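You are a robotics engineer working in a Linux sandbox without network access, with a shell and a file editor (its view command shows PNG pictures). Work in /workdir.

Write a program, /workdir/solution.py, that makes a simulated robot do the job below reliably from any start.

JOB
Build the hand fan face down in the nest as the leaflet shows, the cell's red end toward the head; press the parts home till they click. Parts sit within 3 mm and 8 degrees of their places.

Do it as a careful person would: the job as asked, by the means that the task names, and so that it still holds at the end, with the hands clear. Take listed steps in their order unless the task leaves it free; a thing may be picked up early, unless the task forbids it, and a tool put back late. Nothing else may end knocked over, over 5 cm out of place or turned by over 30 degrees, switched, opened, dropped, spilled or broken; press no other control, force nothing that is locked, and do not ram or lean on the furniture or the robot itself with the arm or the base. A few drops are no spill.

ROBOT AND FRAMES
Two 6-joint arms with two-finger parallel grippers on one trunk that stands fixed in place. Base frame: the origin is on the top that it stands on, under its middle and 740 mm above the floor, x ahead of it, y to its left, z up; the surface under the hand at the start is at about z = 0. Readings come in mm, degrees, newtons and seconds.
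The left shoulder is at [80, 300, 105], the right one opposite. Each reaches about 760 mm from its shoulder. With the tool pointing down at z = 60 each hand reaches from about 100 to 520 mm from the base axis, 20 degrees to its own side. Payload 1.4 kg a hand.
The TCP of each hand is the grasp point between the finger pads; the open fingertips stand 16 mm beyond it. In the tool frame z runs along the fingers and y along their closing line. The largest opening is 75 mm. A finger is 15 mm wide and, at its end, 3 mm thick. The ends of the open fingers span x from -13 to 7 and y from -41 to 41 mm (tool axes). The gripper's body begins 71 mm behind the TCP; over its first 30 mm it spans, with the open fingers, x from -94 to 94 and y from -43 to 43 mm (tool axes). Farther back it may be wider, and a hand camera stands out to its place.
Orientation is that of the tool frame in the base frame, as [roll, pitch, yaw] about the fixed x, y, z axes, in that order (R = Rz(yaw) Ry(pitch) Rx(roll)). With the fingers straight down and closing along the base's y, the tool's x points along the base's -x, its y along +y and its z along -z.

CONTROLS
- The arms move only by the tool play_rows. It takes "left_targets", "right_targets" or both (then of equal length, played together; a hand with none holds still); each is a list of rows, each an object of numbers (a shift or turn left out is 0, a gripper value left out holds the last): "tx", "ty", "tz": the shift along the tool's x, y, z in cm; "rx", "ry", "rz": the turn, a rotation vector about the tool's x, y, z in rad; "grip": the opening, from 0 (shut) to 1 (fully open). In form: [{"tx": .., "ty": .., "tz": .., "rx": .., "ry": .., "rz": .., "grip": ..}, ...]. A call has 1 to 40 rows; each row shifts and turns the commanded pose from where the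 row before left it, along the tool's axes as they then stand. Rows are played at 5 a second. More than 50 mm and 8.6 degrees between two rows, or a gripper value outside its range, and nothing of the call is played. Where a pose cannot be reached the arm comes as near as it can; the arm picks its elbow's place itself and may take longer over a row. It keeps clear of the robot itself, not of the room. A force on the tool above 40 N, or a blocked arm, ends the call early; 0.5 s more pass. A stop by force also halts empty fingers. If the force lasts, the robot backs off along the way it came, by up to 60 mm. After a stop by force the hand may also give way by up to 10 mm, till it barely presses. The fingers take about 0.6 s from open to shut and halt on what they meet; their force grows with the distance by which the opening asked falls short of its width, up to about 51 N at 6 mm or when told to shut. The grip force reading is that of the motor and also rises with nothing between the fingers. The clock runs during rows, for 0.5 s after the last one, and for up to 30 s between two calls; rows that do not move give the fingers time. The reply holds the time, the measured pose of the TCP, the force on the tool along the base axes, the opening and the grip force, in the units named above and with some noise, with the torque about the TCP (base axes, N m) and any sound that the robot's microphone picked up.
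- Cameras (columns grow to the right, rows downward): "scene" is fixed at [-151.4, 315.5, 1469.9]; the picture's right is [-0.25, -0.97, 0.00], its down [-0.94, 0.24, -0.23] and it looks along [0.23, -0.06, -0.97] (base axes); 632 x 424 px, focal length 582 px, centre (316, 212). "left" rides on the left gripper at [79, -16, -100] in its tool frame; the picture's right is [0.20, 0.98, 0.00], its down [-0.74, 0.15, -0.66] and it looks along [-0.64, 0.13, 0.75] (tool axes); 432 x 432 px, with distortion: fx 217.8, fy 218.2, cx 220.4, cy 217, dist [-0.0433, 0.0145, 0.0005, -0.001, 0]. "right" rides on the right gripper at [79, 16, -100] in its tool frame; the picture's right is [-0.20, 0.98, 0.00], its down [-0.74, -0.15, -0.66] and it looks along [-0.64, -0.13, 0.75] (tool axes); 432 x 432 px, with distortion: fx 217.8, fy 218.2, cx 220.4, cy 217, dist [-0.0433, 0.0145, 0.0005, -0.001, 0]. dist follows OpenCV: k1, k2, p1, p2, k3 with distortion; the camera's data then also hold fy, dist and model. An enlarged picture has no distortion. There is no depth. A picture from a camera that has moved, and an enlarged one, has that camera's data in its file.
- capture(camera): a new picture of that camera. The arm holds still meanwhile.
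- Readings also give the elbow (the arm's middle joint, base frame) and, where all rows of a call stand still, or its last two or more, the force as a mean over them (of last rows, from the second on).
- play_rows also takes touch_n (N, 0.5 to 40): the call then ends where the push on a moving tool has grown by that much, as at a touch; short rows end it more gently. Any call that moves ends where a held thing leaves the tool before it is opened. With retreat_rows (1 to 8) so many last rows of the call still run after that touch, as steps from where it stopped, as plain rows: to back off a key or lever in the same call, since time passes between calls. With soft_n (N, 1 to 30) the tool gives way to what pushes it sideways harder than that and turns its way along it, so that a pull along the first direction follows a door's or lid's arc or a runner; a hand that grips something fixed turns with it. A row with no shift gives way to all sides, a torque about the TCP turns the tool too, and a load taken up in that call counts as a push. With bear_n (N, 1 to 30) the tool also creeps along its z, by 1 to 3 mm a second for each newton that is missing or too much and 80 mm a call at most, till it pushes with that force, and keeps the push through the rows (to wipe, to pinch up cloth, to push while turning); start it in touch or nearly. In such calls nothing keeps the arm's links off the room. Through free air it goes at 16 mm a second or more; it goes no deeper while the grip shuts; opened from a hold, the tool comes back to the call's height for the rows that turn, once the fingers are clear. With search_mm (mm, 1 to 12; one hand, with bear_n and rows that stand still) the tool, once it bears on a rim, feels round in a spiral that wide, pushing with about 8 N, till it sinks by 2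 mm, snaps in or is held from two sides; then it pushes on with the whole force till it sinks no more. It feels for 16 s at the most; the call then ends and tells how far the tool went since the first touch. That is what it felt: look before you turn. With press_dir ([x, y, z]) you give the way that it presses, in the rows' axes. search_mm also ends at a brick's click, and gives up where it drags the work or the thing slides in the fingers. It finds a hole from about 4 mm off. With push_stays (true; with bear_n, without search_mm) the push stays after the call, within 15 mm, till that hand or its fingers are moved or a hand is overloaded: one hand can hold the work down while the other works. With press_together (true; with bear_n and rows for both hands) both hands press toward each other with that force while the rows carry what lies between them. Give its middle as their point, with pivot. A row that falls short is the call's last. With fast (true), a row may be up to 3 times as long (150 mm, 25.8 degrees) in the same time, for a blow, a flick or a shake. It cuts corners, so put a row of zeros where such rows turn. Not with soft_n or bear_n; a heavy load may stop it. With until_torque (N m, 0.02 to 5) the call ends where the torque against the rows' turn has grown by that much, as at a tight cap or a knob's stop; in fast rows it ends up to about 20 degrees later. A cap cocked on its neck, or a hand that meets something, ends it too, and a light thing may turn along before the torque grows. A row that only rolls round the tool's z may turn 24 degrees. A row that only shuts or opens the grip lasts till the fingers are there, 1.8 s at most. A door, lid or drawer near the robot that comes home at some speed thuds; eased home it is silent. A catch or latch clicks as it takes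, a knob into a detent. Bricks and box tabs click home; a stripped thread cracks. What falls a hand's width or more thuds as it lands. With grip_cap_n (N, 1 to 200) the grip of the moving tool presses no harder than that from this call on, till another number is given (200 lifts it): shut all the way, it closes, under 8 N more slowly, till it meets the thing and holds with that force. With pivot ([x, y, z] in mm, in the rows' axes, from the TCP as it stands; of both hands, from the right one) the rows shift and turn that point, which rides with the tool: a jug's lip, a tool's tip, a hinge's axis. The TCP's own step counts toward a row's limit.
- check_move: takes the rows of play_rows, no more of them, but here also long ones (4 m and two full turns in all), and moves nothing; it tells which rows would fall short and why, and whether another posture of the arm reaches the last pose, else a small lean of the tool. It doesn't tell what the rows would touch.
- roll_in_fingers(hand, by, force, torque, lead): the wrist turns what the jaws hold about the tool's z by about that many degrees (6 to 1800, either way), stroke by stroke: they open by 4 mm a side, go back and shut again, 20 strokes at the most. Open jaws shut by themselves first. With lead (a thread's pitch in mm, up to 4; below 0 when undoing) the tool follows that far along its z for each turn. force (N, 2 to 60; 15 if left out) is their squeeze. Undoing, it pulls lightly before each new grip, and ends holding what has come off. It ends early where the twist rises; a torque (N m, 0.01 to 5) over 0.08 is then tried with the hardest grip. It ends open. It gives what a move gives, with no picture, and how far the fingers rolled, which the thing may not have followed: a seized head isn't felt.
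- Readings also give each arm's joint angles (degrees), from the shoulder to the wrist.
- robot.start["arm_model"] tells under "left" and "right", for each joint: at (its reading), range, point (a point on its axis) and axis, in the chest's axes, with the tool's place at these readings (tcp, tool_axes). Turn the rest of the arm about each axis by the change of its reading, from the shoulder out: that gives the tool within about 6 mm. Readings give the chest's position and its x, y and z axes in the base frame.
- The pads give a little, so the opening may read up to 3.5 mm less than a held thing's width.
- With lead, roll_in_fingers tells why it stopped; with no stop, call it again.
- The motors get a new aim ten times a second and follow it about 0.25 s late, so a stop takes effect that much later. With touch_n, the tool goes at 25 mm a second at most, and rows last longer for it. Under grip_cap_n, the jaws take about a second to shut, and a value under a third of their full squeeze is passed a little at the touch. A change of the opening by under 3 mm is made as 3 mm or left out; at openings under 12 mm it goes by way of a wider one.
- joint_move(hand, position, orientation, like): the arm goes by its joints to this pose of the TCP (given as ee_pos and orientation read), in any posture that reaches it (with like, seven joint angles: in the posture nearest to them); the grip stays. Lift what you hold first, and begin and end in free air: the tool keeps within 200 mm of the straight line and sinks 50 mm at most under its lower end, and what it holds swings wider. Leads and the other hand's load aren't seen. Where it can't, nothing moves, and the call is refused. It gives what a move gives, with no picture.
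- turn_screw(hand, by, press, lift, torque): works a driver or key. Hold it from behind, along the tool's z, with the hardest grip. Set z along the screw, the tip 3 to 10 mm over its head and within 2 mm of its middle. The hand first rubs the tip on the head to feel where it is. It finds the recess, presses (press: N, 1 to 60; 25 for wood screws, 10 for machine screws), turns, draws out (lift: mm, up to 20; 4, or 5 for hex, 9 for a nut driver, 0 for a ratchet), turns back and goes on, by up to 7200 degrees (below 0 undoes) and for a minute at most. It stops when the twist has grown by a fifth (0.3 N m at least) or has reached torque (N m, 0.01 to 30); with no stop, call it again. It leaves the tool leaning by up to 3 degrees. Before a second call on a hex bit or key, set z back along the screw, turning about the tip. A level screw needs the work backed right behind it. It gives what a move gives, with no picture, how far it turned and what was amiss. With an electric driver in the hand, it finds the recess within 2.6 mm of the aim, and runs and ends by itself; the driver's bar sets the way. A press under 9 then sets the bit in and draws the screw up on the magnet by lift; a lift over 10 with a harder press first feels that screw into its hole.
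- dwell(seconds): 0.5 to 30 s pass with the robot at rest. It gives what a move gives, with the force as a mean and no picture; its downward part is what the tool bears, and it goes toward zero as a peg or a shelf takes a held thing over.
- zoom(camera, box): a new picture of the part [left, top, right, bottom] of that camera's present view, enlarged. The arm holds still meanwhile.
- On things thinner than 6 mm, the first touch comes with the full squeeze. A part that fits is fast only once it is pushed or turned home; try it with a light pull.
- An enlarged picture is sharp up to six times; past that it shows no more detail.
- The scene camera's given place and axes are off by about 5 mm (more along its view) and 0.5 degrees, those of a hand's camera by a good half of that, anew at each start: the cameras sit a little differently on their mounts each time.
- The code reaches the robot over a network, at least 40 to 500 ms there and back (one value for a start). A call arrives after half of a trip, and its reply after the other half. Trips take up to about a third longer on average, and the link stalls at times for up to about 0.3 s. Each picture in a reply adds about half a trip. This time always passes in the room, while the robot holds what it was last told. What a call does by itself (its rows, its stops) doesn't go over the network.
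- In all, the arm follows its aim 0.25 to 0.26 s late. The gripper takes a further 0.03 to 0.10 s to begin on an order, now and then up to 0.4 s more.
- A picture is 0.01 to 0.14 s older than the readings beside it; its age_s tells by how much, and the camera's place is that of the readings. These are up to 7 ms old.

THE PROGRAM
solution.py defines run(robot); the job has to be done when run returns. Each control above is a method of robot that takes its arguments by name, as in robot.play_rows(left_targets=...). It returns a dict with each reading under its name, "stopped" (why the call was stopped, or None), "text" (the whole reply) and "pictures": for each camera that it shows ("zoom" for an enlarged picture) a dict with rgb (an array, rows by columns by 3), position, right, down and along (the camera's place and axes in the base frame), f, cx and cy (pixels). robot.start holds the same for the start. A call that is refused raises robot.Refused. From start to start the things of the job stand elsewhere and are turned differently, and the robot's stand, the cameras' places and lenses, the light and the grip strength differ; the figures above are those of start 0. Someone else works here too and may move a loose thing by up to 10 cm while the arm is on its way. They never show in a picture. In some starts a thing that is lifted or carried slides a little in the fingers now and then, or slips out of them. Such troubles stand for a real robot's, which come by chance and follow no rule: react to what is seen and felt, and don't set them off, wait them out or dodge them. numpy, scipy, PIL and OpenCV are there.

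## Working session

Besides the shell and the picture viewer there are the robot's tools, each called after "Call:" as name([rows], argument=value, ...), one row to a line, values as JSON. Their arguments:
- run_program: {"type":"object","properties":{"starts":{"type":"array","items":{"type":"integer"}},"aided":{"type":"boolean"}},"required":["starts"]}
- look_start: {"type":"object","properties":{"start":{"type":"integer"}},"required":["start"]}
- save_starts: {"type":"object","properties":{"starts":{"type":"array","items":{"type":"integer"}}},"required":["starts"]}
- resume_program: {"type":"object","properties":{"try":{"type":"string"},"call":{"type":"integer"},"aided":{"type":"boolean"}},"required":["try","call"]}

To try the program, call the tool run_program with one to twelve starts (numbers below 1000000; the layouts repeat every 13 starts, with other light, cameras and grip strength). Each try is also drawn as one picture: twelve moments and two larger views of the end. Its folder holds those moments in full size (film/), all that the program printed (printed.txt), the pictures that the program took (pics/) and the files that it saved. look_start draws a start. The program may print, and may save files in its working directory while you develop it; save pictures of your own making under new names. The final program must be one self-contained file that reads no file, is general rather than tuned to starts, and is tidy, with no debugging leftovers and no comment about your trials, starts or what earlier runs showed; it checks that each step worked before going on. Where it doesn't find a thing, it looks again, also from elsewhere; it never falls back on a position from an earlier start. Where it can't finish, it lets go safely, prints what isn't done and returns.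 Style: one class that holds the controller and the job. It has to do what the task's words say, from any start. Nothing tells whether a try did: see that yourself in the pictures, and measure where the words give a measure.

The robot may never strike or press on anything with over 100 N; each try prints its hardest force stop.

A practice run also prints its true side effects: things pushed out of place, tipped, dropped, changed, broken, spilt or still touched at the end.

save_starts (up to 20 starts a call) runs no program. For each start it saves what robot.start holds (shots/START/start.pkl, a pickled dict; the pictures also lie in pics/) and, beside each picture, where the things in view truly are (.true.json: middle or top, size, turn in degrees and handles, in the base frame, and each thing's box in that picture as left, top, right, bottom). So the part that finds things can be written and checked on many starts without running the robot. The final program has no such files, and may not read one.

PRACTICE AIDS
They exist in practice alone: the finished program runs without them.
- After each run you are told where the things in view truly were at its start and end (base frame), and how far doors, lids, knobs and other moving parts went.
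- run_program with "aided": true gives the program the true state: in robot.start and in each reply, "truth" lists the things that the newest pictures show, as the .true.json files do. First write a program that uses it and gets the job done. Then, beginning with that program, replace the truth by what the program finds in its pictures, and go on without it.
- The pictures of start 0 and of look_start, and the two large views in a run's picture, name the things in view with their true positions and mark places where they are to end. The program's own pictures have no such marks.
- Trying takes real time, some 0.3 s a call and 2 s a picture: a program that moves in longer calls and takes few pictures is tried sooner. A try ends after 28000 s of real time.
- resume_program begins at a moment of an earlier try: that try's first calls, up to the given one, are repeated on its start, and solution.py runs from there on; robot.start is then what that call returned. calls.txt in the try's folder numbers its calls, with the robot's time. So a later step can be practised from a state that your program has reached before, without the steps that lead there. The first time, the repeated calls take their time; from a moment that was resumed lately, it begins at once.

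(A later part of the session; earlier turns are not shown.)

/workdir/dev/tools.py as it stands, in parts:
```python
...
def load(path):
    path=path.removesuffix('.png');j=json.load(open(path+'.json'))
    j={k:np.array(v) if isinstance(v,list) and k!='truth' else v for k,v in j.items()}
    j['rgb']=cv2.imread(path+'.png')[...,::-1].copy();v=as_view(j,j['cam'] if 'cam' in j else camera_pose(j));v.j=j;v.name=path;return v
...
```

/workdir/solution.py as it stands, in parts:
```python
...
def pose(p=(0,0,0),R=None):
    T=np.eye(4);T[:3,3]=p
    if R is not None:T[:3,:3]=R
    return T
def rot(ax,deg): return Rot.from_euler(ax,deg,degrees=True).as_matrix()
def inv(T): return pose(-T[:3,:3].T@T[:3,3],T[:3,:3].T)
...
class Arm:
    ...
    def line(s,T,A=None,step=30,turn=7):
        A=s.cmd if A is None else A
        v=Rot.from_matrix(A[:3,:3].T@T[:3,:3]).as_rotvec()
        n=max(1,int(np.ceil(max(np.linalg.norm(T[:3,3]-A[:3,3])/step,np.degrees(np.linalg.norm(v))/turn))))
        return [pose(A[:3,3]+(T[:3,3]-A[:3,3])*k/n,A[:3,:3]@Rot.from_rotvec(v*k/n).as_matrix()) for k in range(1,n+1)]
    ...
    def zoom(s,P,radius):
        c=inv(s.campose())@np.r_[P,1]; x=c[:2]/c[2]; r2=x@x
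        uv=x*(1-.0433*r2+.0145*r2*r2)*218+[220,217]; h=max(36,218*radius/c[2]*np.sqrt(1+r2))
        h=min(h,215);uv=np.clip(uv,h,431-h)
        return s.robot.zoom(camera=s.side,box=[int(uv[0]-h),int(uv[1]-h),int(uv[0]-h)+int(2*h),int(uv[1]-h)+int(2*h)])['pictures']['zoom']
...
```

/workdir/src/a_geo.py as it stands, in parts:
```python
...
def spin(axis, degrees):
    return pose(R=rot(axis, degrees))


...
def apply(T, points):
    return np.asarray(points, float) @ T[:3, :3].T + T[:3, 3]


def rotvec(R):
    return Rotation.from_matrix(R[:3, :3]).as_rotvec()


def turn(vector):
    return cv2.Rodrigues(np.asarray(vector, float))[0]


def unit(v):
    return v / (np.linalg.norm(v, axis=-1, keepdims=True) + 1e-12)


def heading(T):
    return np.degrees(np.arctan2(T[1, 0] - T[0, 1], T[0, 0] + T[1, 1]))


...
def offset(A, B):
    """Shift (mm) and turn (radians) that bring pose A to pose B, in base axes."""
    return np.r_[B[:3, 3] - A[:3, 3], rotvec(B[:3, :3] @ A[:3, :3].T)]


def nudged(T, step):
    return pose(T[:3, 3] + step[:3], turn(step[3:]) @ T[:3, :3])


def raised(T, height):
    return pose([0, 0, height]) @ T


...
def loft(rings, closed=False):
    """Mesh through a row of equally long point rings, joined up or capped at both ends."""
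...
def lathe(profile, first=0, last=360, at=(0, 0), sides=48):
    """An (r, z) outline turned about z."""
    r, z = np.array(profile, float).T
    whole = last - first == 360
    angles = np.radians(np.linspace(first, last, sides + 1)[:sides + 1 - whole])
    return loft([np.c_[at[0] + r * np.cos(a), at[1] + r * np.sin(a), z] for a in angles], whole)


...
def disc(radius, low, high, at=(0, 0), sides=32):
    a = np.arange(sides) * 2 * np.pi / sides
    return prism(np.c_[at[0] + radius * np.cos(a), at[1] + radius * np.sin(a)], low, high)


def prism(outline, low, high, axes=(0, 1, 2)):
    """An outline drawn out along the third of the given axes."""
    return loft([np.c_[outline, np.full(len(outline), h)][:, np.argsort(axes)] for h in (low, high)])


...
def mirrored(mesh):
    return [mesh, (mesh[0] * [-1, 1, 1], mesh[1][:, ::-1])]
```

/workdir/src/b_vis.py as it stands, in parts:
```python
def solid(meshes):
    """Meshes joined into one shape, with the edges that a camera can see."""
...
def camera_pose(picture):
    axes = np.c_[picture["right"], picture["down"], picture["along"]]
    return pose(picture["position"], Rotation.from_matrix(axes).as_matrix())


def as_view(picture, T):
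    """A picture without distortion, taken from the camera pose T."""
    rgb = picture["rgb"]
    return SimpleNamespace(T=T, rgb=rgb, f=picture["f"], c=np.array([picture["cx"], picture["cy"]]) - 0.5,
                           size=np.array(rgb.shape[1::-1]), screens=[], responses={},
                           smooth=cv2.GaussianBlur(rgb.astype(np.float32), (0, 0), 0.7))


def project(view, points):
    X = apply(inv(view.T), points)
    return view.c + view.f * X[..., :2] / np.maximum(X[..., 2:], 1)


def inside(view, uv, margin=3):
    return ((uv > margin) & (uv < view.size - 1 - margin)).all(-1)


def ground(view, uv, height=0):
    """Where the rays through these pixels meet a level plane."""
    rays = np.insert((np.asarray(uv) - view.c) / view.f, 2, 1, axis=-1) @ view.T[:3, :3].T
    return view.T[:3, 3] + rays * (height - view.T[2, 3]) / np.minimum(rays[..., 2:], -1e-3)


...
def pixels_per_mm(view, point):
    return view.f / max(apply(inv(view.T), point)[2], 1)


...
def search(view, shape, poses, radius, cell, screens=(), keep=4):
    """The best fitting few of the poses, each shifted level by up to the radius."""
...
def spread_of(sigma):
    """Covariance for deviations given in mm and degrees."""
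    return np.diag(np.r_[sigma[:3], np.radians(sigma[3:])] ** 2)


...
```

View /workdir/tmp/a.png

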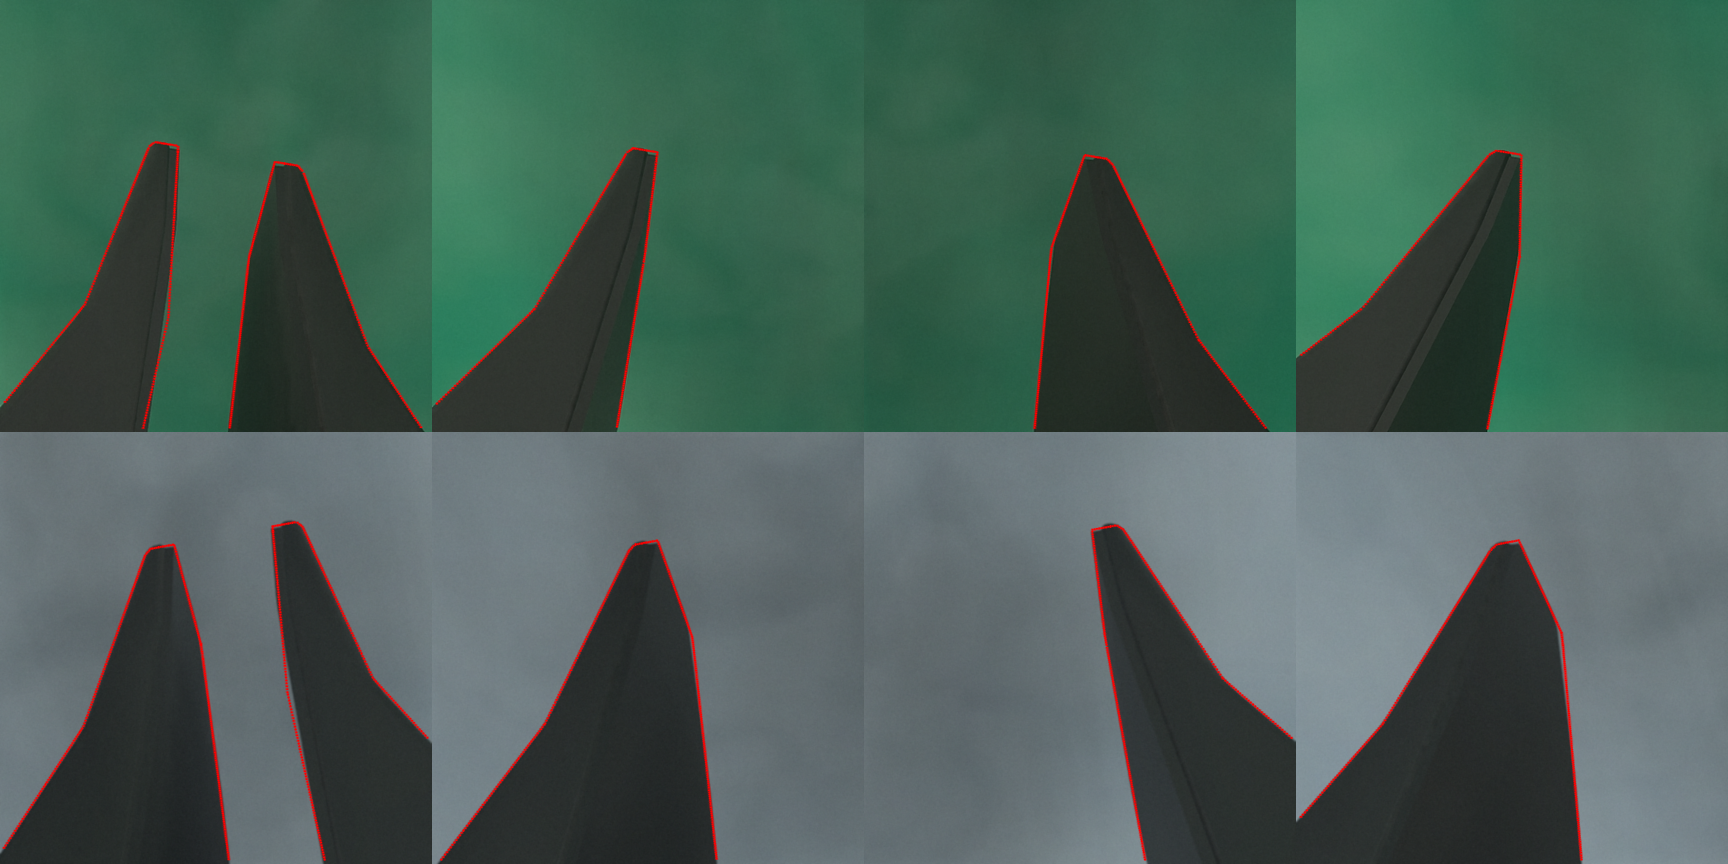

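```bash
cd /workdir && cat > src/c_models.py <<'E'


# ---------------------------------------------------------------- models


def nest():
    plate = loft([[(-49.35 + e, -164.4 + e, z), (49.35 - e, -164.4 + e, z), (49.35 - e, 44.15 - e, z),
                   (-49.35 + e, 44.15 - e, z)] for e, z in ((0, 8.9), (0, 9.3), (0.7, 10))])
    cheek = prism([(17.5, 22.9), (23.9, 22.9), (23.9, 30.7), (19.5, 33.1), (17.5, 30.4)], -118, -104.2, (0, 2, 1))
    return [plate, lathe([(30, 10), (37, 10), (37, 16.9), (31.8, 16.9), (30, 14.85)]),
            box(-23.9, 23.9, -118, -104.2, 10, 22.9), *mirrored(cheek), box(-7.8, 7.8, -158, -148.3, 10, 32.15),
            *[disc(4.2, 10, 12, (x, y), 12) for x in (-41.15, 41.15) for y in (-156.2, 35.7)]]


# Cross-sections of a finger: distance from its tip, back edge (tool x), inner and outer face (from the opening).
FINGER = np.array([(0, -6.3, 0, 2.5), (1, -7.2, 0, 3.05), (27, -28, 0.3, 7.6), (50, -49, 3, 17), (76, -94, 3, 27)])


def fingers(width, margin=0.0, sections=FINGER):
    m, w = margin, width / 2
    V, F = loft([[(x - m, w + a - m, z), (6.5 + m, w + a - m, z), (6.5 + m, w + b + m, z), (x - m, w + b + m, z)]
                 for d, x, a, b in sections for z in [16 - d + m * (d == 0)]])
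    return [(V, F), (V * [1, -1, 1], F[:, ::-1])]


def gripper(width, margin):
    return solid(fingers(width, margin) + [box(-94, 12, -70, 70, -95, -56)])
E
cat > src/d_arm.py <<'E'


# ---------------------------------------------------------------- the arms

SHOULDER = (20.0, 105.0)
LINKS = np.array([264.0, 252.25, 74.0])
ELBOW_SET = 13.76
WRIST_TO_TCP = np.array([44.0, 0.0, 166.3])
LIMITS = np.array([(-148, 148), (-88, 118), (20, 175), (-88, 88), (-88, 88), (-118, 118)], float)
FRICTION = np.array([0.35, 0.45, 0.4, 0.35, 0.35, 0.3])
STIFFNESS = np.array([80, 80, 80, 10, 10, 10]) * 1000 * np.pi / 180
DOWN = pose(R=np.diag([-1.0, 1.0, -1.0]))


def arm_chain(base, q):
    """Shoulder, elbow, wrist pitch joint and wrist centre for the joint angles q."""
    pitch = np.radians([q[1], q[1] + q[2] - ELBOW_SET, q[1] + q[2] + q[3]])
    out = np.cumsum(np.r_[SHOULDER[0], LINKS * np.sin(pitch)])
    up = np.cumsum(np.r_[SHOULDER[1], LINKS * np.cos(pitch)])
    return np.c_[base[0] + out * np.cos(np.radians(q[0])), base[1] + out * np.sin(np.radians(q[0])), up]


def tool_pose(base, q):
    a = np.radians(q)
    R = turn([0, 0, a[0]]) @ turn([0, a[1:4].sum(), 0]) @ turn([a[4], 0, 0]) @ turn([0, 0, a[5]])
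    return pose(arm_chain(base, q)[-1] + R @ WRIST_TO_TCP, R)


def joint_angles(base, T):
    """Joint angles for a tool pose; out of reach they leave LIMITS."""
    x, y, z = T[:3, 3] - T[:3, :3] @ WRIST_TO_TCP - [*base, 0]
    swing = np.arctan2(y, x)
    M = turn([0, 0, -swing]) @ T[:3, :3]
    pitch = np.arctan2(M[0, 2], M[2, 2]) % (2 * np.pi)
    out, up = np.hypot(x, y) - SHOULDER[0] - LINKS[2] * np.sin(pitch), z - SHOULDER[1] - LINKS[2] * np.cos(pitch)
    a, b = LINKS[:2]
    bend = np.arccos(np.clip((out ** 2 + up ** 2 - a ** 2 - b ** 2) / (2 * a * b), -1, 1))
    shoulder, elbow = np.arctan2(out, up) - np.arctan2(b * np.sin(bend), a + b * np.cos(bend)), bend + np.radians(ELBOW_SET)
    return np.degrees([swing, shoulder, elbow, pitch - shoulder - elbow, -np.arcsin(np.clip(M[1, 2], -1, 1)),
                       np.arctan2(M[1, 0], M[1, 1])])


def room_in_joints(q):
    return min((q - LIMITS[:, 0]).min(), (LIMITS[:, 1] - q).min())


def straight(A, B, step, turn_step=6.0):
    """Poses from A (left out) to B along a straight line."""
    d = offset(A, B)
    n = int(max(np.linalg.norm(d[:3]) / step, np.degrees(np.linalg.norm(d[3:])) / turn_step)) + 1
    return [nudged(A, d * k / n) for k in range(1, n + 1)]


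def grid(xs, ys, zs):
    return np.stack(np.meshgrid(xs, ys, zs), -1).reshape(-1, 3)


def finger_points():
    """Points on one finger, with its inner face at y = 0."""
    points = []
    for d in (0, 1.5, 3, 5, 7, 9, 12, 15, 19, 23, 28, 34, 41, 50, 58, 67, 76):
        back, inner, outer = (np.interp(d, FINGER[:, 0], FINGER[:, k]) for k in (1, 2, 3))
        back = min(back, -6.3 - 0.94 * d)
        points.append(grid(np.linspace(back, 6.5, 9 + (d > 8) * 5), np.linspace(inner, outer, 3), [16 - d]))
    return np.vstack(points)


FINGER_POINTS = finger_points()
BALL = unit(np.array([p for p in grid(*[(-1, -0.4, 0.4, 1)] * 3) if np.abs(p).max() == 1]))
HAND_POINTS = np.vstack([grid(np.linspace(-94, 8, 8), np.linspace(-62, 62, 9), [-60, -95]),
                         grid([20, 40, 58, 79, 100], [-36, -12, 12, 36], [-84, -125]),
                         *[BALL * 38 + [-44, 0, z] for z in (-125, -166)]])


def arm_points(base, q, T):
    """Points on the hand's body, the wrist and the forearm."""
    _, elbow, pitch_joint, wrist = arm_chain(base, q)
    outward = np.cross(pitch_joint - wrist, [np.sin(np.radians(q[0])), -np.cos(np.radians(q[0])), 0]) / LINKS[2]
    balls = [wrist + 45 * outward, pitch_joint, *[pitch_joint + (elbow - pitch_joint) * s for s in (0.25, 0.5)]]
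    return np.vstack([apply(T, HAND_POINTS), *[BALL * 42 + p for p in balls]])


# ---------------------------------------------------------------- the bench as a map of heights

MAP_CORNER, MAP_SIZE = np.array([-350, -950]), (1200, 1900)
TALL = 400.0


def cells(points):
    """Map rows and columns of points."""
    index = np.clip(np.rint(points[..., :2] - MAP_CORNER).astype(int), 0, np.array(MAP_SIZE) - 1)
    return index[..., 0], index[..., 1]


def round_kernel(radius):
    return cv2.getStructuringElement(cv2.MORPH_ELLIPSE, (2 * radius + 1,) * 2)


def paint_heights(heights, shape, T):
    corners = apply(T, shape.V)[shape.F[shape.normal @ T[2, :3] > 0.02]]
    layer = np.zeros_like(heights)
    tops = corners[..., 2].max(1)
    pixels = np.rint((corners[..., :2] - MAP_CORNER)[..., ::-1] * 8).astype(np.int32)
    for k in np.argsort(tops):
        cv2.fillConvexPoly(layer, pixels[k], float(tops[k]), cv2.LINE_8, 3)
    np.maximum(heights, layer, out=heights)


def headroom(heights, points):
    return (points[:, 2] - heights[cells(points)]).min()
E
cat > src/e_job.py <<'E'


# ---------------------------------------------------------------- the job


class Trouble(Exception):
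    """A step did not work."""


class FanBuilder:
    """Controller of both arms and the job that they do."""

    def __init__(self, robot):
        self.robot = robot
        self.arms = [self.new_arm(side) for side in ("left", "right")]
        self.nest_shape, self.nest = solid(nest()), None
        self.nest_sights = []
        self.places = {}
        self.shapes = {}
        self.blocked = np.zeros(MAP_SIZE, bool)
        self.maps = None

    def new_arm(self, side):
        start = self.robot.start
        arm = SimpleNamespace(side=side, lens=start["pictures"][side], lead=np.zeros(6), errors=np.zeros(6), load=None,
                              base=np.add(start["arm_model"][side]["point"][0], start["chest position"])[:2])
        arm.outward = np.sign(arm.base[1])
        self.read(arm, start)
        arm.given_mount = arm.mount = inv(tool_pose(arm.base, arm.q)) @ camera_pose(arm.lens)
        return arm

    # ------------------------------------------------------------ moving

    def read(self, arm, reply):
        arm.q = joint_angles(arm.base, pose(reply[arm.side + "_ee_pos"], rot("xyz", reply[arm.side + "_orientation"])))
        arm.width, arm.force = reply[arm.side + "_grip_width"], np.array(reply[arm.side + "_wrist_force"])

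    def hand(self, arm):
        """True pose of the tool."""
        return tool_pose(arm.base, arm.q + arm.errors)

    def command(self, arm, aims, still=0, **options):
        """Plays joint aims (as the motors read them) as rows, from the present command on."""
        poses = [tool_pose(arm.base, q) for q in (arm.q + arm.lead, *aims)]
        steps = [inv(A) @ B for A, B in zip(poses, poses[1:])]
        rows = [dict(zip(("tx", "ty", "tz", "rx", "ry", "rz"), map(float, [*D[:3, 3] / 10, *rotvec(D)]))) for D in steps]
        rows += [{}] * still
        for first in range(0, len(rows), 40):
            reply = self.robot.play_rows(**{arm.side + "_targets": rows[first:first + 40]}, **options)
            self.read(arm, reply)
            reply["short"] = "out of reach" in reply["text"]
            if reply["stopped"] or reply["short"]:
                break
        return reply

    def follow(self, arm, path, still=1, **options):
        """Moves through true joint angles in free air, each joint led by as much as its friction holds it back."""
        path = np.array(path) - arm.errors
        leads = FRICTION * np.clip(np.diff(path, axis=0, prepend=[arm.q]) / 0.08, -1, 1)
        reply = self.command(arm, path + leads, still, **options)
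        done = not (reply["stopped"] or reply["short"])
        arm.lead = leads[-1] * done
        if not done:
            print("STOP", reply["stopped"], reply["text"].split("\n")[:3])
        return done

    def slide(self, arm, T, step=20, **options):
        return self.follow(arm, [joint_angles(arm.base, P) for P in straight(self.hand(arm), T, step)], **options)

    def settle(self, arm, T, within=0.5, tries=5):
        """Small corrections till the tool is at T."""
        for _ in range(tries):
            miss = offset(self.hand(arm), T)
            if np.linalg.norm(miss[:3]) < within and np.degrees(np.linalg.norm(miss[3:])) < 0.7:
                return
            self.slide(arm, T)

    def grip(self, arm, width, **options):
        row = {"grip": float(np.clip(width / 75, 0, 1))}
        self.read(arm, self.robot.play_rows(**{arm.side + "_targets": [row]}, **options))

    # ------------------------------------------------------------ keeping clear

    def remap(self):
        """Heights of all that is known, as they are and widened by 1, 3 and 12 mm."""
        heights = np.float32(self.blocked) * TALL
        for centre, radius, top in [((0, 0), 50, TALL)] + [(arm.base, 48, 170) for arm in self.arms]:
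            cv2.circle(heights, tuple(int(v) for v in (centre - MAP_CORNER)[::-1]), radius, top, -1)
        if self.nest is not None:
            paint_heights(heights, self.nest_shape, self.nest)
        for name, T in self.places.items():
            paint_heights(heights, self.shapes[name], T)
        self.maps = {0: heights, **{r: cv2.dilate(heights, round_kernel(r)) for r in (1, 3, 12)}}

    def finger_room(self, T, width, margin):
        points = FINGER_POINTS + [0, width / 2, 0]
        return headroom(self.maps[margin], apply(T, np.vstack([points, points * [1, -1, 1]])))

    def body_room(self, arm, q, T):
        return headroom(self.maps[12], arm_points(arm.base, q, T))

    def airy(self, arm, q):
        """Whether the arm and what it holds are well clear of everything."""
        T = tool_pose(arm.base, q)
        if room_in_joints(q) < 3 or self.body_room(arm, q, T) < 10 or self.finger_room(T, arm.width, 12) < 10:
            return False
        return arm.load is None or headroom(self.maps[12], apply(T @ arm.load.pose, arm.load.points)) > 8

    def swing(self, arm, a, b):
        """Joint angles from a (left out) to b, the tool keeping to an even slope."""
        heights = [tool_pose(arm.base, q)[2, 3] for q in (a, b)]
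        for n in range(1, 200):
            poses = [tool_pose(arm.base, a + (b - a) * k / n) for k in range(n + 1)]
            for T, z in zip(poses, np.linspace(*heights, n + 1)):
                T[2, 3] = z
            steps = np.array([offset(A, B) for A, B in zip(poses, poses[1:])])
            if np.linalg.norm(steps[:, :3], axis=1).max() < 32 and np.linalg.norm(steps[:, 3:], axis=1).max() < 0.12:
                return [joint_angles(arm.base, T) for T in poses[1:]]

    def route(self, arm, goal):
        """The lowest free way to the goal: up, across (if need be drawn in) and down."""
        ends = [self.hand(arm), goal]
        for height in range(int(min(T[2, 3] for T in ends)), 200, 12):
            above = [raised(T, max(0, height - T[2, 3])) for T in ends]
            a, b = (joint_angles(arm.base, T) for T in above)
            if not (self.airy(arm, a) and self.airy(arm, b)):
                continue
            drawn_in = [[joint_angles(arm.base, self.post(arm, q[0], radius, T[2, 3])) for q, T in zip((a, b), above)]
                        for radius in (300, 220)]
            for between in ([], [(drawn_in[0][0] + drawn_in[0][1]) / 2], *drawn_in):
                stops = [a, *between, b]
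                across = [q for pair in zip(stops, stops[1:]) for q in self.swing(arm, *pair)]
                if all(self.airy(arm, q) for q in across):
                    up, down = straight(ends[0], above[0], 20), straight(above[1], goal, 20)
                    return [joint_angles(arm.base, T) for T in up] + across + [joint_angles(arm.base, T) for T in down]
        return None

    def post(self, arm, bearing, radius, height):
        """The tool pointing down, square to the arm."""
        return pose([*arm.base, height]) @ spin("z", bearing) @ pose([radius, 0, 0]) @ DOWN

    def travel(self, arm, goal):
        path = self.route(arm, goal)
        if path is None:
            raise Trouble("no free way for the %s arm" % arm.side)
        path = [q for q, before in zip(path, [arm.q + arm.errors] + path) if np.abs(q - before).max() > 1e-3]
        if path and not self.follow(arm, path):
            raise Trouble("the %s arm was stopped on its way" % arm.side)

    def park(self, arm):
        self.travel(arm, self.post(arm, 75 * arm.outward, 200, 130))

    # ------------------------------------------------------------ looking

    def look(self, arm, point=None, radius=None):
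        """An enlarged picture of a ball round the point, or the whole view."""
        lens = arm.lens
        size = lens["rgb"].shape[0]
        centre, half = np.full(2, size / 2), size / 2
        if point is not None:
            X = apply(inv(self.hand(arm) @ arm.mount), point)
            ray = X[:2] / max(X[2], 1)
            half = int(np.clip(lens["f"] * radius / max(X[2], 1) * np.sqrt(1 + ray @ ray), size / 12, size / 2))
            centre = np.clip(ray * lens["f"] + [lens["cx"], lens["cy"]], half, size - half).astype(int)
        picture = self.robot.zoom(camera=arm.side, box=[int(v) for v in (*centre - half, *centre + half)])
        picture = picture["pictures"]["zoom"]
        q = joint_angles(arm.base, camera_pose(picture) @ inv(arm.given_mount))
        arm.lead, arm.q = arm.lead + arm.q - q, q
        view = as_view(picture, self.hand(arm) @ arm.mount)
        view.screens = [(gripper(arm.width, 1.0), self.hand(arm))]
        view.picture = picture
        return view

    def measure_mount(self, arm):
        """Finds how the camera sits on the hand from the outlines of the fingers."""
        sights = []
        for width in (10, 70):
            self.grip(arm, width)
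            for y in {0} if width < 20 else {-width / 2, width / 2}:
                view = self.look(arm, apply(self.hand(arm), [0, y, 8]), 20)
                view.T, view.screens = arm.mount, []
                shape = solid(fingers(arm.width, sections=FINGER[:4]))
                shape.sharp[:] = False
                sights.append((view, shape))
        T, met, _ = fit(sights, np.eye(4), [3, 3, 3, 0.25, 0.25, 0.25], spreads=(25, 18, 12, 8, 6, 4, 3, 2))
        print("mount", arm.side, offset(np.eye(4), T).round(3), met)
        arm.mount = arm.finger_mount = inv(T) @ arm.mount

    def viewpoints(self, arm, count):
        """Joint angles, as unlike as may be, from which the hand's camera has the nest in view."""
        random = np.random.default_rng(0)
        corners = apply(self.nest, grid([-50, 50], [-165, 45], [10]))
        bearing = np.degrees(np.arctan2(*(corners.mean(0)[:2] - arm.base)[::-1]))
        found = []
        for b, r, z, *turns in random.uniform((-35, 150, 95, -15, -20, -70), (35, 400, 170, 15, 20, 70), (2500, 6)):
            T = self.post(arm, bearing + b, r, z) @ spin("xyz", turns)
            X = apply(inv(T @ arm.mount), corners)
            rays, q = X[:, :2] / np.maximum(X[:, 2:], 1), joint_angles(arm.base, T)
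            if np.abs(rays).max() < 0.9 and rays[:, 1].max() < 0.45 and X[:, 2].mean() < 420 and self.airy(arm, q):
                found.append(q)
        if len(found) < count:
            raise Trouble("the %s hand cannot get a view of the nest" % arm.side)
        found = np.array(found)
        marks = np.c_[found[:, 1:3], found[:, 1:4].sum(1), found[:, 4:]] / [30, 40, 20, 15, 50]
        chosen = [np.argmin(np.linalg.norm(marks - marks.mean(0), axis=1))]
        while len(chosen) < count:
            chosen.append(np.argmax(np.linalg.norm(marks[:, None] - marks[chosen], axis=2).min(1)))
        return found[chosen[:1] + sorted(chosen[1:], key=lambda k: found[k, 5])]

    def calibrate(self, arm):
        """Looks at the nest from several postures to learn the errors of the arm's readings."""
        for q in self.viewpoints(arm, 7):
            self.travel(arm, tool_pose(arm.base, q))
            if not hasattr(arm, "finger_mount"):
                self.measure_mount(arm)
            known = sum(sight[0] is arm for sight in self.nest_sights)
            view = self.look(arm, apply(self.nest, [0, -60, 10]), 115 if known else 150)
            guesses = search(view, self.nest_shape, [self.nest @ spin("z", a) for a in (-6, -3, 0, 3, 6)],
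                             20 if known else 55, 2)
            fits = [fit([(view, self.nest_shape)], T, [20, 20, 20, 4, 4, 4], spreads=(10, 7, 5, 3, 2, 1.5, 1.2))
                    for T in guesses]
            T, met, spread = max(fits, key=lambda f: f[1], default=(None, 0, None))
            print("nest view", q.round(), round(met, 2), offset(self.nest, T).round(3))
            if met > 0.4:
                weight = np.linalg.cholesky(np.linalg.inv(4 * spread + spread_of([0.5, 0.5, 0.4, 0.1, 0.1, 0.1]))).T
                self.nest_sights.append((arm, arm.q, inv(view.T) @ T, weight))
                self.solve_errors()
        if sum(sight[0] is arm for sight in self.nest_sights) < 3:
            raise Trouble("the %s hand's camera does not recognise the nest" % arm.side)

    def solve_errors(self):
        """Joint errors, camera mounts and the nest's pose that agree best with all sights of the nest."""
        arms = [arm for arm in self.arms if hasattr(arm, "finger_mount")]
        sigma = np.r_[0.7, 0.7, 1, 2, 2, 2, 0.5, 0.3, 0.5, np.radians([0.25] * 3)]

        def adopt(x):
            self.nest = pose([x[0], x[1], 0], rot("z", x[2]))
            for arm, values in zip(arms, x[3:].reshape(-1, 12) * sigma):
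                arm.errors, arm.mount = values[:6], pose(values[6:9], turn(values[9:])) @ arm.finger_mount

        def misses(x):
            adopt(x)
            return np.concatenate([x[3:]] + [
                weight @ offset(self.nest, tool_pose(arm.base, q + arm.errors) @ arm.mount @ seen)
                for arm, q, seen, weight in self.nest_sights])

        r = least_squares(misses, np.r_[self.nest[:2, 3], heading(self.nest), np.zeros(12 * len(arms))],
                          loss="soft_l1", f_scale=2.5)
        adopt(r.x)
        self.solved = r
E
cat > mk <<'E'
#!/bin/sh
# mk [dev test file]: builds solution.py
cd /workdir && cat src/[a-y]_*.py ${1:-src/z_run.py} > solution.py && python3 -m py_compile solution.py && echo built
E
chmod +x mk
cat > dev/devlib.py <<'E'

import json, os, pickle, time
np.set_printoptions(precision=2,suppress=True,linewidth=170)
def save(name,view,**extra):
    os.makedirs('my',exist_ok=True)
    cv2.imwrite(f'my/{name}.png',view.rgb[...,::-1])
    json.dump(dict(f=view.f,cx=view.c[0]+.5,cy=view.c[1]+.5,cam=view.T)|extra,open(f'my/{name}.json','w'),default=lambda x:x.tolist())
def start_no(): return int(os.getcwd().split('start')[-1])
def truth():
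    j=json.load(open(f'/workdir/shots/{start_no()%13}/pics/000_scene.true.json'));return {t['name']:t for t in j['things']}
E
python3 - <<'E'
import json
P={}
for s in range(13):
    for t in json.load(open(f'/workdir/shots/{s}/pics/000_scene.true.json'))['things']:
        P.setdefault(t['name'],[]).append((s,*map(int,t['centre'][:2]),int(t['yaw'])))
for k,v in P.items():
    if 'tile' in k or 'board' in k or 'loop' in k: continue
    print(k[:14],' '.join(f'{s}:{x},{y}' for s,x,y,a in v))
E
```

```text
front housing 0:170,53 1:273,90 2:341,389 3:244,163 4:407,360 5:280,80 6:52,450 7:421,240 8:97,91 9:352,278 10:118,449 11:439,216 12:267,520
round grille 0:347,-78 1:126,-474 2:252,92 3:261,-462 4:244,-67 5:188,36 6:96,81 7:195,95 8:255,-115 9:221,40 10:103,-86 11:135,9 12:187,65
copper heat si 0:240,85 1:19,-120 2:318,485 3:221,91 4:362,254 5:375,290 6:397,285 7:307,85 8:421,420 9:407,182 10:367,259 11:246,263 12:430,269
small motor 0:113,460 1:401,-26 2:343,288 3:30,94 4:183,139 5:396,190 7:84,151 8:368,389 9:219,499 11:120,234 12:89,179
small rotor 0:300,564 1:121,194 2:380,551 3:94,150 4:375,161 5:316,284 6:192,500 9:408,501 10:138,228 11:280,344 12:164,248
bare frame 0:156,598 1:264,-62 2:132,525 3:365,14 4:169,447 5:407,482 6:237,26 7:362,401 8:357,277 9:139,141 10:327,497 11:382,417 12:318,348
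banded cell 0:186,-61 1:403,-300 2:128,80 3:380,-218 4:353,-254 5:249,261 7:25,151 9:113,-36 10:446,93 11:332,264 12:281,75
cell clamp 0:383,266 1:205,-106 2:212,-17 3:237,-306 4:406,-132 5:35,129 6:119,-80 7:229,-147 8:155,180 9:124,58 10:270,64 11:211,-151 12:397,204
open back shel 0:348,109 1:324,-346 2:352,11 3:363,-361 4:385,-4 5:425,-9 6:400,26 7:392,49 8:296,45 9:412,51 10:350,8 11:389,43 12:391,53
trim ring 0:9,130 1:236,-511 2:352,-136 3:122,-544 4:84,-76 5:118,-157 6:253,-127 7:277,-28 8:345,-123 9:210,-102 10:300,-186 11:139,114
hand fan leafl 0:548,235 1:564,-159 2:521,188 3:550,-183 5:604,160 6:586,170 7:587,169 8:573,178 9:588,160 10:592,180 11:604,189 12:581,179
carton of trim 0:549,-295 2:599,-345 5:599,-345 6:599,-345 7:599,-345 8:599,-345 9:599,-345 10:599,-345 11:599,-345 12:599,-345
parts pallet 0:204,374 2:210,342 4:269,209 5:280,406 6:278,363 7:202,393 8:237,335 9:225,336 10:222,305 11:187,377 12:191,376
carton of roto 0:543,-105 4:593,-255 6:593,-155 7:593,-155 8:593,-155 9:593,-155 10:593,-155 11:593,-155 12:593,-155
carton of fron 1:543,345 3:543,345
carton of back 1:549,155 3:549,155 4:599,405 6:599,505 7:599,505 8:599,505
```

```bash
cd /workdir && python3 - <<'E'
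s=open('src/e_job.py').read()
s=s.replace('''class Trouble(Exception):
    """A step did not work."""


''','').replace('raise Trouble(','raise RuntimeError(')
s=s.replace('''    def measure_mount(self, arm):''','''    def overhead(self, point=None, radius=None):
        """The scene camera's picture of the surroundings of a point, or its whole view."""
        lens = self.robot.start["pictures"]["scene"]
        size = np.array(lens["rgb"].shape[1::-1])
        centre = half = size / 2
        if point is not None:
            view = as_view(lens, camera_pose(lens))
            half = size * np.clip(radius * pixels_per_mm(view, point) / size[1], 1 / 12, 1 / 2)
            centre = np.clip(project(view, point), half, size - half)
        picture = self.robot.zoom(camera="scene", box=[int(v) for v in (*centre - half, *centre + half)])
        return as_view(picture["pictures"]["zoom"], camera_pose(picture["pictures"]["zoom"]))

    def spot_nest(self, view, look):
        """Searches a wide view for the nest and checks the best guesses in enlarged ones."""
        guesses = []
        for point in grid([120, 320], range(-400, 401, 200), [0]):
            if inside(view, project(view, point)):
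                poses = [pose(point) @ spin("z", a) @ pose([0, 60, 0]) for a in range(0, 360, 6)]
                guesses += [fit([(view, self.nest_shape)], T, [9, 9, 5, 1, 1, 5], spreads=(3, 2, 1.2), count=400)
                            for T in search(view, self.nest_shape, poses, 115, 3, keep=2)]
        for T, *_ in sorted(guesses, key=lambda g: -g[1])[:3]:
            near = look(apply(T, [0, -60, 10]), 140)
            T, met, _ = fit([(near, self.nest_shape)], T, [9, 9, 12, 1, 1, 5], spreads=(8, 6, 4, 2.5, 1.5, 1.2))
            print("nest guess", T[:3, 3], heading(T), met)
            if met > 0.45:
                return pose(ground(near, project(near, T[:3, 3])), rot("z", heading(T)))
        return None

    def measure_mount(self, arm):''')
open('src/e_job.py','w').write(s)
E
cat dev/devlib.py - > dev/t2.py <<'E'
SHORT={'front housing':'housing','ceramic cooler tile':'tile','round grille':'grille','copper heat sink':'sink','small motor':'motor','small rotor':'rotor','bare frame':'frame','driver board':'board','banded cell':'cell','cell clamp':'clamp','wire loop':'loop','open back shell':'shell','trim ring':'ring','parts pallet':'pallet'}
def run(robot):
    J=FanBuilder(robot);J.remap();t0=time.time()
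    for A in J.arms:
        J.slide(A,J.post(A,0,200,130),30);J.park(A)
    v=J.overhead();save('scene',v)
    J.nest=J.spot_nest(v,J.overhead);print('t',time.time()-t0)
    far=apply(J.nest,grid([-50,50],[-165,45],[0]))[:,0].max()+40
    J.blocked[int(far-MAP_CORNER[0]):]=True;J.remap()
    for A in sorted(J.arms,key=lambda A:np.linalg.norm(A.base-J.nest[:2,3])):
        J.calibrate(A);J.park(A)
        print(A.side,'errors',A.errors,'mount',offset(A.finger_mount,A.mount)*[1,1,1,57,57,57],'nest',J.nest[:2,3],heading(J.nest))
    print('resid',J.solved.fun[24:].reshape(-1,6).std(0),'t',time.time()-t0)
    pickle.dump(dict(sights=[(a.side,q,T,w) for a,q,T,w in J.nest_sights],arms={a.side:(a.base,a.errors,a.mount,a.finger_mount,a.given_mount) for a in J.arms},nest=J.nest),open('cal.pk','wb'))
    for A in J.arms:
        for k,b in enumerate(range(100,-90,-30)):
            J.travel(A,J.post(A,b*A.outward,170,150));save(f'sweep_{A.side}{k}',J.look(A),hand=J.hand(A),w=A.width)
        J.park(A)
    tr=truth();J.blocked[:]=False
    J.blocked[int(440-MAP_CORNER[0]):]=True
    for n,t in tr.items():
        if n in SHORT:
            J.places[n]=pose([*t['centre'][:2],0],rot('z',t['yaw']));a,b=np.array(t['size'][:2])/2;J.shapes[n]=solid([box(-a,a,-b,b,0,t['foot_top_z'][1])])
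    J.remap();rng=np.random.default_rng(0)
    targets=[]
    for n,t in tr.items():
        if n not in SHORT: continue
        k=SHORT[n];T=J.places[n]@pose([0,0,t['centre'][2]])
        if k in('frame','shell'): targets+=[(k+'a',apply(T,[0,45,0]),45,5),(k+'b',apply(T,[0,-35,0]),55,4)]
        elif k=='pallet': targets+=[(k,T[:3,3],85,3)]
        else: targets+=[(k,T[:3,3],max(t['size'])*.62+4,6)]
    for A in J.arms:
        for k,P,rad,cnt in sorted(targets,key=lambda t:np.arctan2(*(t[1][:2]-A.base)[::-1])):
            if min(J.arms,key=lambda B:np.linalg.norm(B.base-P[:2])) is not A: continue
            C=[];bearing=np.degrees(np.arctan2(*(P[:2]-A.base)[::-1]))
            for i in range(3000):
                R=spin('z',bearing)@DOWN@spin('xy',rng.uniform(-32,32,2))@spin('z',rng.uniform(-105,105))
                ray=unit(np.r_[rng.uniform(-.45,.45),rng.uniform(-.5,.05),1]);T=R.copy();T[:3,3]=P-apply(R@A.mount,ray*max(145,rad*2.2))
                q=joint_angles(A.base,T)
                if T[2,3]>50 and J.airy(A,q) and np.linalg.norm(T[:2,3]-A.base)>190: C.append((T,unit((T@A.mount)[:3,3]-P)))
            if not C: print('no view',k);continue
            D=np.array([c[1] for c in C]);ch=[D[:,2].argmax()]
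            while len(ch)<cnt: ch.append(np.linalg.norm(D[:,None]-D[ch],axis=2).min(1).argmax())
            for i,c in enumerate(ch):
                try: J.travel(A,C[c][0])
                except RuntimeError as e: print(k,e);continue
                save(f'{k}{i}',J.look(A,P,rad),hand=J.hand(A),w=A.width,q=A.q,side=A.side)
        free=[T for b in range(-40,70,10) for r in(230,280,330) for T in[J.post(A,b*A.outward,r,16)] if J.finger_room(raised(T,3),30,12)>2 and J.body_room(A,joint_angles(A.base,T),T)>10]
        J.grip(A,20)
        for T in free[:1]+free[-1:]:
            J.travel(A,raised(T,30));out=[]
            for i in range(5):
                G=nudged(raised(T,25),np.r_[rng.uniform(-3,3,3),0,0,0]);e=[]
                for j in range(4): J.slide(A,G);e.append(np.linalg.norm(offset(J.hand(A),G)[:3]))
                G=raised(G,-12);J.slide(A,G,4);out.append(np.r_[e,offset(G,J.hand(A))[:3]])
            print(np.array(out))
            J.slide(A,raised(T,-7),3);print('touch',A.side,J.hand(A)[:3,3],A.force);J.slide(A,raised(T,30))
        J.park(A)
    print('t',time.time()-t0)
E
./mk dev/t2.py
```

```text
built
```

Call:
run_program(starts=[11,9,12])

```text
start 11: the program crashed; ended at 43 s after 26 calls; force stops 0; side effects: none; picture: runs/012_start11/film.png
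truly, at the start (base frame, mm): front housing middle [439.0, 216.0, 13.0], turned -7.0 degrees; round grille middle [135.0, 9.0, 6.0], turned -172.0 degrees; copper heat sink middle [246.0, 263.0, 5.0], turned -56.0 degrees; small motor middle [120.0, 234.0, 8.0], turned -175.0 degrees; small rotor middle [280.0, 344.0, 8.0], turned 137.0 degrees; bare frame middle [382.0, 417.0, 9.0], turned 7.0 degrees; driver board middle [187.0, 377.0, 19.0], turned -88.0 degrees; banded cell middle [332.0, 264.0, 9.0], turned 24.0 degrees; cell clamp middle [211.0, -151.0, 6.0], turned -110.0 degrees; wire loop middle [188.0, 327.0, 16.0], turned -88.0 degrees; open back shell middle [389.0, 43.0, 17.0], turned -13.0 degrees; trim ring middle [139.0, 114.0, 5.0], turned -117.0 degrees; carton of trim rings middle [599.0, -345.0, 55.0], turned -88.0 degrees; hand fan leaflet middle [604.0, 189.0, 133.0], turned -87.0 degrees; carton of rotors middle [593.0, -155.0, 85.0], turned -89.0 degrees; parts pallet middle [187.0, 377.0, 8.0], turned -88.0 degrees
truly, at the end (base frame, mm): front housing middle [439.0, 216.0, 13.0], turned -7.0 degrees; ceramic cooler tile middle [186.0, 427.0, 16.0], turned -88.0 degrees; round grille middle [135.0, 9.0, 6.0], turned -172.0 degrees; copper heat sink middle [246.0, 263.0, 5.0], turned -56.0 degrees; small motor middle [120.0, 234.0, 8.0], turned -175.0 degrees; small rotor middle [280.0, 344.0, 8.0], turned 137.0 degrees; bare frame middle [382.0, 417.0, 9.0], turned 7.0 degrees; driver board middle [187.0, 377.0, 19.0], turned -88.0 degrees; banded cell middle [332.0, 264.0, 9.0], turned 24.0 degrees; cell clamp middle [211.0, -151.0, 6.0], turned -110.0 degrees; wire loop middle [188.0, 327.0, 16.0], turned -88.0 degrees; open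 back shell middle [389.0, 43.0, 17.0], turned -13.0 degrees; trim ring middle [139.0, 114.0, 5.0], turned -117.0 degrees; parts pallet middle [187.0, 377.0, 8.0], turned -88.0 degrees
nest guess [336.   176.31   7.91] -90.06424676661976 0.7398087718220725
t 15.178378105163574
mount left [-2.85  2.13  0.9  -0.    0.    0.  ] 0.6276021020290686
nest view [ -4. -10. 110.  83.  -0.  -3.] 0.75 [-13.08 -11.9    1.1   -0.03   0.02   0.01]
nest view [-43.   9.  93.  84. -14. -69.] 0.69 [ 1.32 -5.    1.21 -0.   -0.   -0.  ]
nest view [-53. -27. 125.  60. -11. -62.] 0.71 [-0.15 -3.22 -1.07 -0.02  0.01  0.  ]
nest view [-29.  -6. 107.  82.  22. -45.] 0.72 [-0.84  1.07  1.41 -0.    0.01  0.01]
nest view [-40.  -4. 110.  82. -21.  32.] 0.71 [-0.52  1.24 -0.02 -0.02  0.   -0.  ]
nest view [  5. -29. 117.  76.  11.  46.] 0.68 [ 2.47  0.97 -1.34 -0.01 -0.    0.  ]
nest view [-11.  -7. 111.  85.  22.  77.] 0.7 [-3.35 -1.38 -0.95 -0.01  0.01 -0.  ]
left errors [-0.02 -0.46  0.66 -0.95 -1.32  0.16] mount [-0.57 -0.23 -0.09 -0.17 -0.41 -0.12] nest [334.92 177.93] -89.83569872397179
Traceback (most recent call last):
  File "solution.py", line 767, in run
    J.calibrate(A);J.park(A)
    ~~~~~~~~~~~^^^
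  File "solution.py", line 709, in calibrate
    self.travel(arm, tool_pose(arm.base, q))
    ~~~~~~~~~~~^^^^^^^^^^^^^^^^^^^^^^^^^^^^^
  File "solution.py", line 613, in travel
    raise RuntimeError("no free way for the %s arm" % arm.side)
RuntimeError: no free way for the right arm

start 9: the program crashed; ended at 45 s after 26 calls; force stops 0; side effects: none; picture: runs/012_start9/film.png
truly, at the start (base frame, mm): front housing middle [352.0, 278.0, 13.0], turned 117.0 degrees; round grille middle [221.0, 40.0, 6.0], turned 19.0 degrees; copper heat sink middle [407.0, 182.0, 5.0], turned -95.0 degrees; small motor middle [219.0, 499.0, 8.0], turned 65.0 degrees; small rotor middle [408.0, 501.0, 8.0], turned -34.0 degrees; bare frame middle [139.0, 141.0, 9.0], turned -91.0 degrees; driver board middle [225.0, 336.0, 19.0], turned -86.0 degrees; banded cell middle [113.0, -36.0, 9.0], turned -126.0 degrees; cell clamp middle [124.0, 58.0, 6.0], turned -143.0 degrees; wire loop middle [228.0, 286.0, 16.0], turned -86.0 degrees; open back shell middle [412.0, 51.0, 17.0], turned 3.0 degrees; trim ring middle [210.0, -102.0, 5.0], turned 141.0 degrees; parts pallet middle [225.0, 336.0, 8.0], turned -86.0 degrees; carton of trim rings middle [599.0, -345.0, 55.0], turned -88.0 degrees; hand fan leaflet middle [588.0, 160.0, 133.0], turned -90.0 degrees; carton of rotors middle [593.0, -155.0, 85.0], turned -89.0 degrees
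truly, at the end (base frame, mm): front housing middle [352.0, 278.0, 13.0], turned 117.0 degrees; ceramic cooler tile middle [222.0, 386.0, 16.0], turned -86.0 degrees; round grille middle [221.0, 40.0, 6.0], turned 19.0 degrees; copper heat sink middle [407.0, 182.0, 5.0], turned -95.0 degrees; small rotor middle [408.0, 501.0, 8.0], turned -34.0 degrees; bare frame middle [139.0, 141.0, 9.0], turned -91.0 degrees; driver board middle [225.0, 336.0, 19.0], turned -86.0 degrees; banded cell middle [113.0, -36.0, 9.0], turned -126.0 degrees; cell clamp middle [124.0, 58.0, 6.0], turned -143.0 degrees; wire loop middle [228.0, 286.0, 16.0], turned -86.0 degrees; open back shell middle [412.0, 51.0, 17.0], turned 3.0 degrees; trim ring middle [210.0, -102.0, 5.0], turned 141.0 degrees; parts pallet middle [225.0, 336.0, 8.0], turned -86.0 degrees
nest guess [322.37 164.68  -8.79] -90.20740179385795 0.7379246108147574
t 16.91484260559082
mount left [-6.26  3.04  1.81 -0.   -0.   -0.01] 0.6827593138800813
nest view [-11. -10. 110.  83.  -0.  -3.] 0.76 [11.7  18.51 -3.89  0.02  0.02  0.01]
nest view [-61.  14.  95.  77. -12. -64.] 0.63 [-0.72 -4.41  2.05 -0.   -0.01 -0.01]
nest view [-60. -27. 125.  60. -11. -62.] 0.68 [ 0.55 -3.47 -0.66 -0.01  0.01  0.  ]
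nest view [-36.  -6. 107.  82.  22. -45.] 0.7 [-1.19  0.77  0.38 -0.01  0.01  0.01]
nest view [-47.  -4. 110.  82. -21.  32.] 0.75 [-0.31  0.94 -0.62 -0.02  0.   -0.01]
nest view [ -2. -29. 117.  76.  11.  46.] 0.69 [ 2.83  0.43 -0.75 -0.01 -0.    0.01]
nest view [-18.  -7. 111.  85.  22.  77.] 0.73 [-2.96 -0.77 -1.28 -0.01  0.01  0.  ]
left errors [-0.03 -0.47  0.53 -1.18  1.34  0.97] mount [-0.58 -0.28 -0.6  -0.2  -0.26 -0.09] nest [335.37 172.29] -90.54048743017246
Traceback (most recent call last):
  File "solution.py", line 767, in run
    J.calibrate(A);J.park(A)
    ~~~~~~~~~~~^^^
  File "solution.py", line 709, in calibrate
    self.travel(arm, tool_pose(arm.base, q))
    ~~~~~~~~~~~^^^^^^^^^^^^^^^^^^^^^^^^^^^^^
  File "solution.py", line 613, in travel
    raise RuntimeError("no free way for the %s arm" % arm.side)
RuntimeError: no free way for the right arm

start 12: the program crashed; ended at 48 s after 26 calls; force stops 0; side effects: none; picture: runs/012_start12/film.png
truly, at the start (base frame, mm): front housing middle [267.0, 520.0, 13.0], turned -61.0 degrees; ceramic cooler tile middle [175.0, 423.0, 16.0], turned -71.0 degrees; round grille middle [187.0, 65.0, 6.0], turned -134.0 degrees; copper heat sink middle [430.0, 269.0, 5.0], turned -170.0 degrees; small motor middle [89.0, 179.0, 8.0], turned 52.0 degrees; small rotor middle [164.0, 248.0, 8.0], turned -164.0 degrees; bare frame middle [318.0, 348.0, 9.0], turned 164.0 degrees; driver board middle [191.0, 376.0, 19.0], turned -71.0 degrees; banded cell middle [281.0, 75.0, 9.0], turned 115.0 degrees; cell clamp middle [397.0, 204.0, 6.0], turned 77.0 degrees; wire loop middle [206.0, 328.0, 16.0], turned -71.0 degrees; open back shell middle [391.0, 53.0, 17.0], turned 7.0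 degrees; hand fan leaflet middle [581.0, 179.0, 133.0], turned -83.0 degrees; carton of trim rings middle [599.0, -345.0, 55.0], turned -88.0 degrees; carton of rotors middle [593.0, -155.0, 85.0], turned -89.0 degrees; parts pallet middle [191.0, 376.0, 8.0], turned -71.0 degrees
truly, at the end (base frame, mm): front housing middle [267.0, 520.0, 13.0], turned -61.0 degrees; ceramic cooler tile middle [175.0, 423.0, 16.0], turned -71.0 degrees; round grille middle [187.0, 65.0, 6.0], turned -134.0 degrees; copper heat sink middle [430.0, 269.0, 5.0], turned -170.0 degrees; small motor middle [89.0, 179.0, 8.0], turned 52.0 degrees; small rotor middle [164.0, 248.0, 8.0], turned -164.0 degrees; bare frame middle [318.0, 348.0, 9.0], turned 164.0 degrees; driver board middle [191.0, 376.0, 19.0], turned -71.0 degrees; banded cell middle [281.0, 75.0, 9.0], turned 115.0 degrees; cell clamp middle [397.0, 204.0, 6.0], turned 77.0 degrees; wire loop middle [206.0, 328.0, 16.0], turned -71.0 degrees; open back shell middle [391.0, 53.0, 17.0], turned 7.0 degrees; trim ring middle [286.0, -179.0, 5.0], turned 127.0 degrees; parts pallet middle [191.0, 376.0, 8.0], turned -71.0 degrees
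nest guess [326.62 172.93  -1.46] -89.79193015313835 0.7248988257729702
t 18.10552453994751
mount left [ 0.99 -3.06 -1.47  0.    0.    0.  ] 0.6533800389236238
nest view [ -9. -10. 110.  83.  -0.  -3.] 0.76 [10.71  8.27  0.57  0.   -0.01  0.03]
nest view [-58.  14.  95.  77. -12. -64.] 0.67 [-7.   -4.61  0.05 -0.01 -0.01 -0.  ]
nest view [-58. -27. 125.  60. -11. -62.] 0.71 [ 0.89 -2.69 -0.49 -0.01  0.01  0.01]
nest view [-34.  -6. 107.  82.  22. -45.] 0.71 [-1.46  0.47 -0.56 -0.    0.01  0.  ]
nest view [-44.  -4. 110.  82. -21.  32.] 0.73 [-0.74 -1.21 -0.29 -0.02 -0.   -0.01]
nest view [  1. -29. 117.  76.  11.  46.] 0.69 [ 3.6   0.83  0.06 -0.01 -0.    0.  ]
nest view [-15.  -7. 111.  85.  22.  77.] 0.72 [-2.79 -1.88 -0.74 -0.01  0.01 -0.  ]
left errors [-0.02 -0.36  0.79  0.57  0.48  2.31] mount [ 0.52  0.02 -0.85 -0.01 -0.25  0.04] nest [326.21 174.9 ] -90.18868498707306
Traceback (most recent call last):
  File "solution.py", line 767, in run
    J.calibrate(A);J.park(A)
    ~~~~~~~~~~~^^^
  File "solution.py", line 709, in calibrate
    self.travel(arm, tool_pose(arm.base, q))
    ~~~~~~~~~~~^^^^^^^^^^^^^^^^^^^^^^^^^^^^^
  File "solution.py", line 613, in travel
    raise RuntimeError("no free way for the %s arm" % arm.side)
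RuntimeError: no free way for the right arm
```

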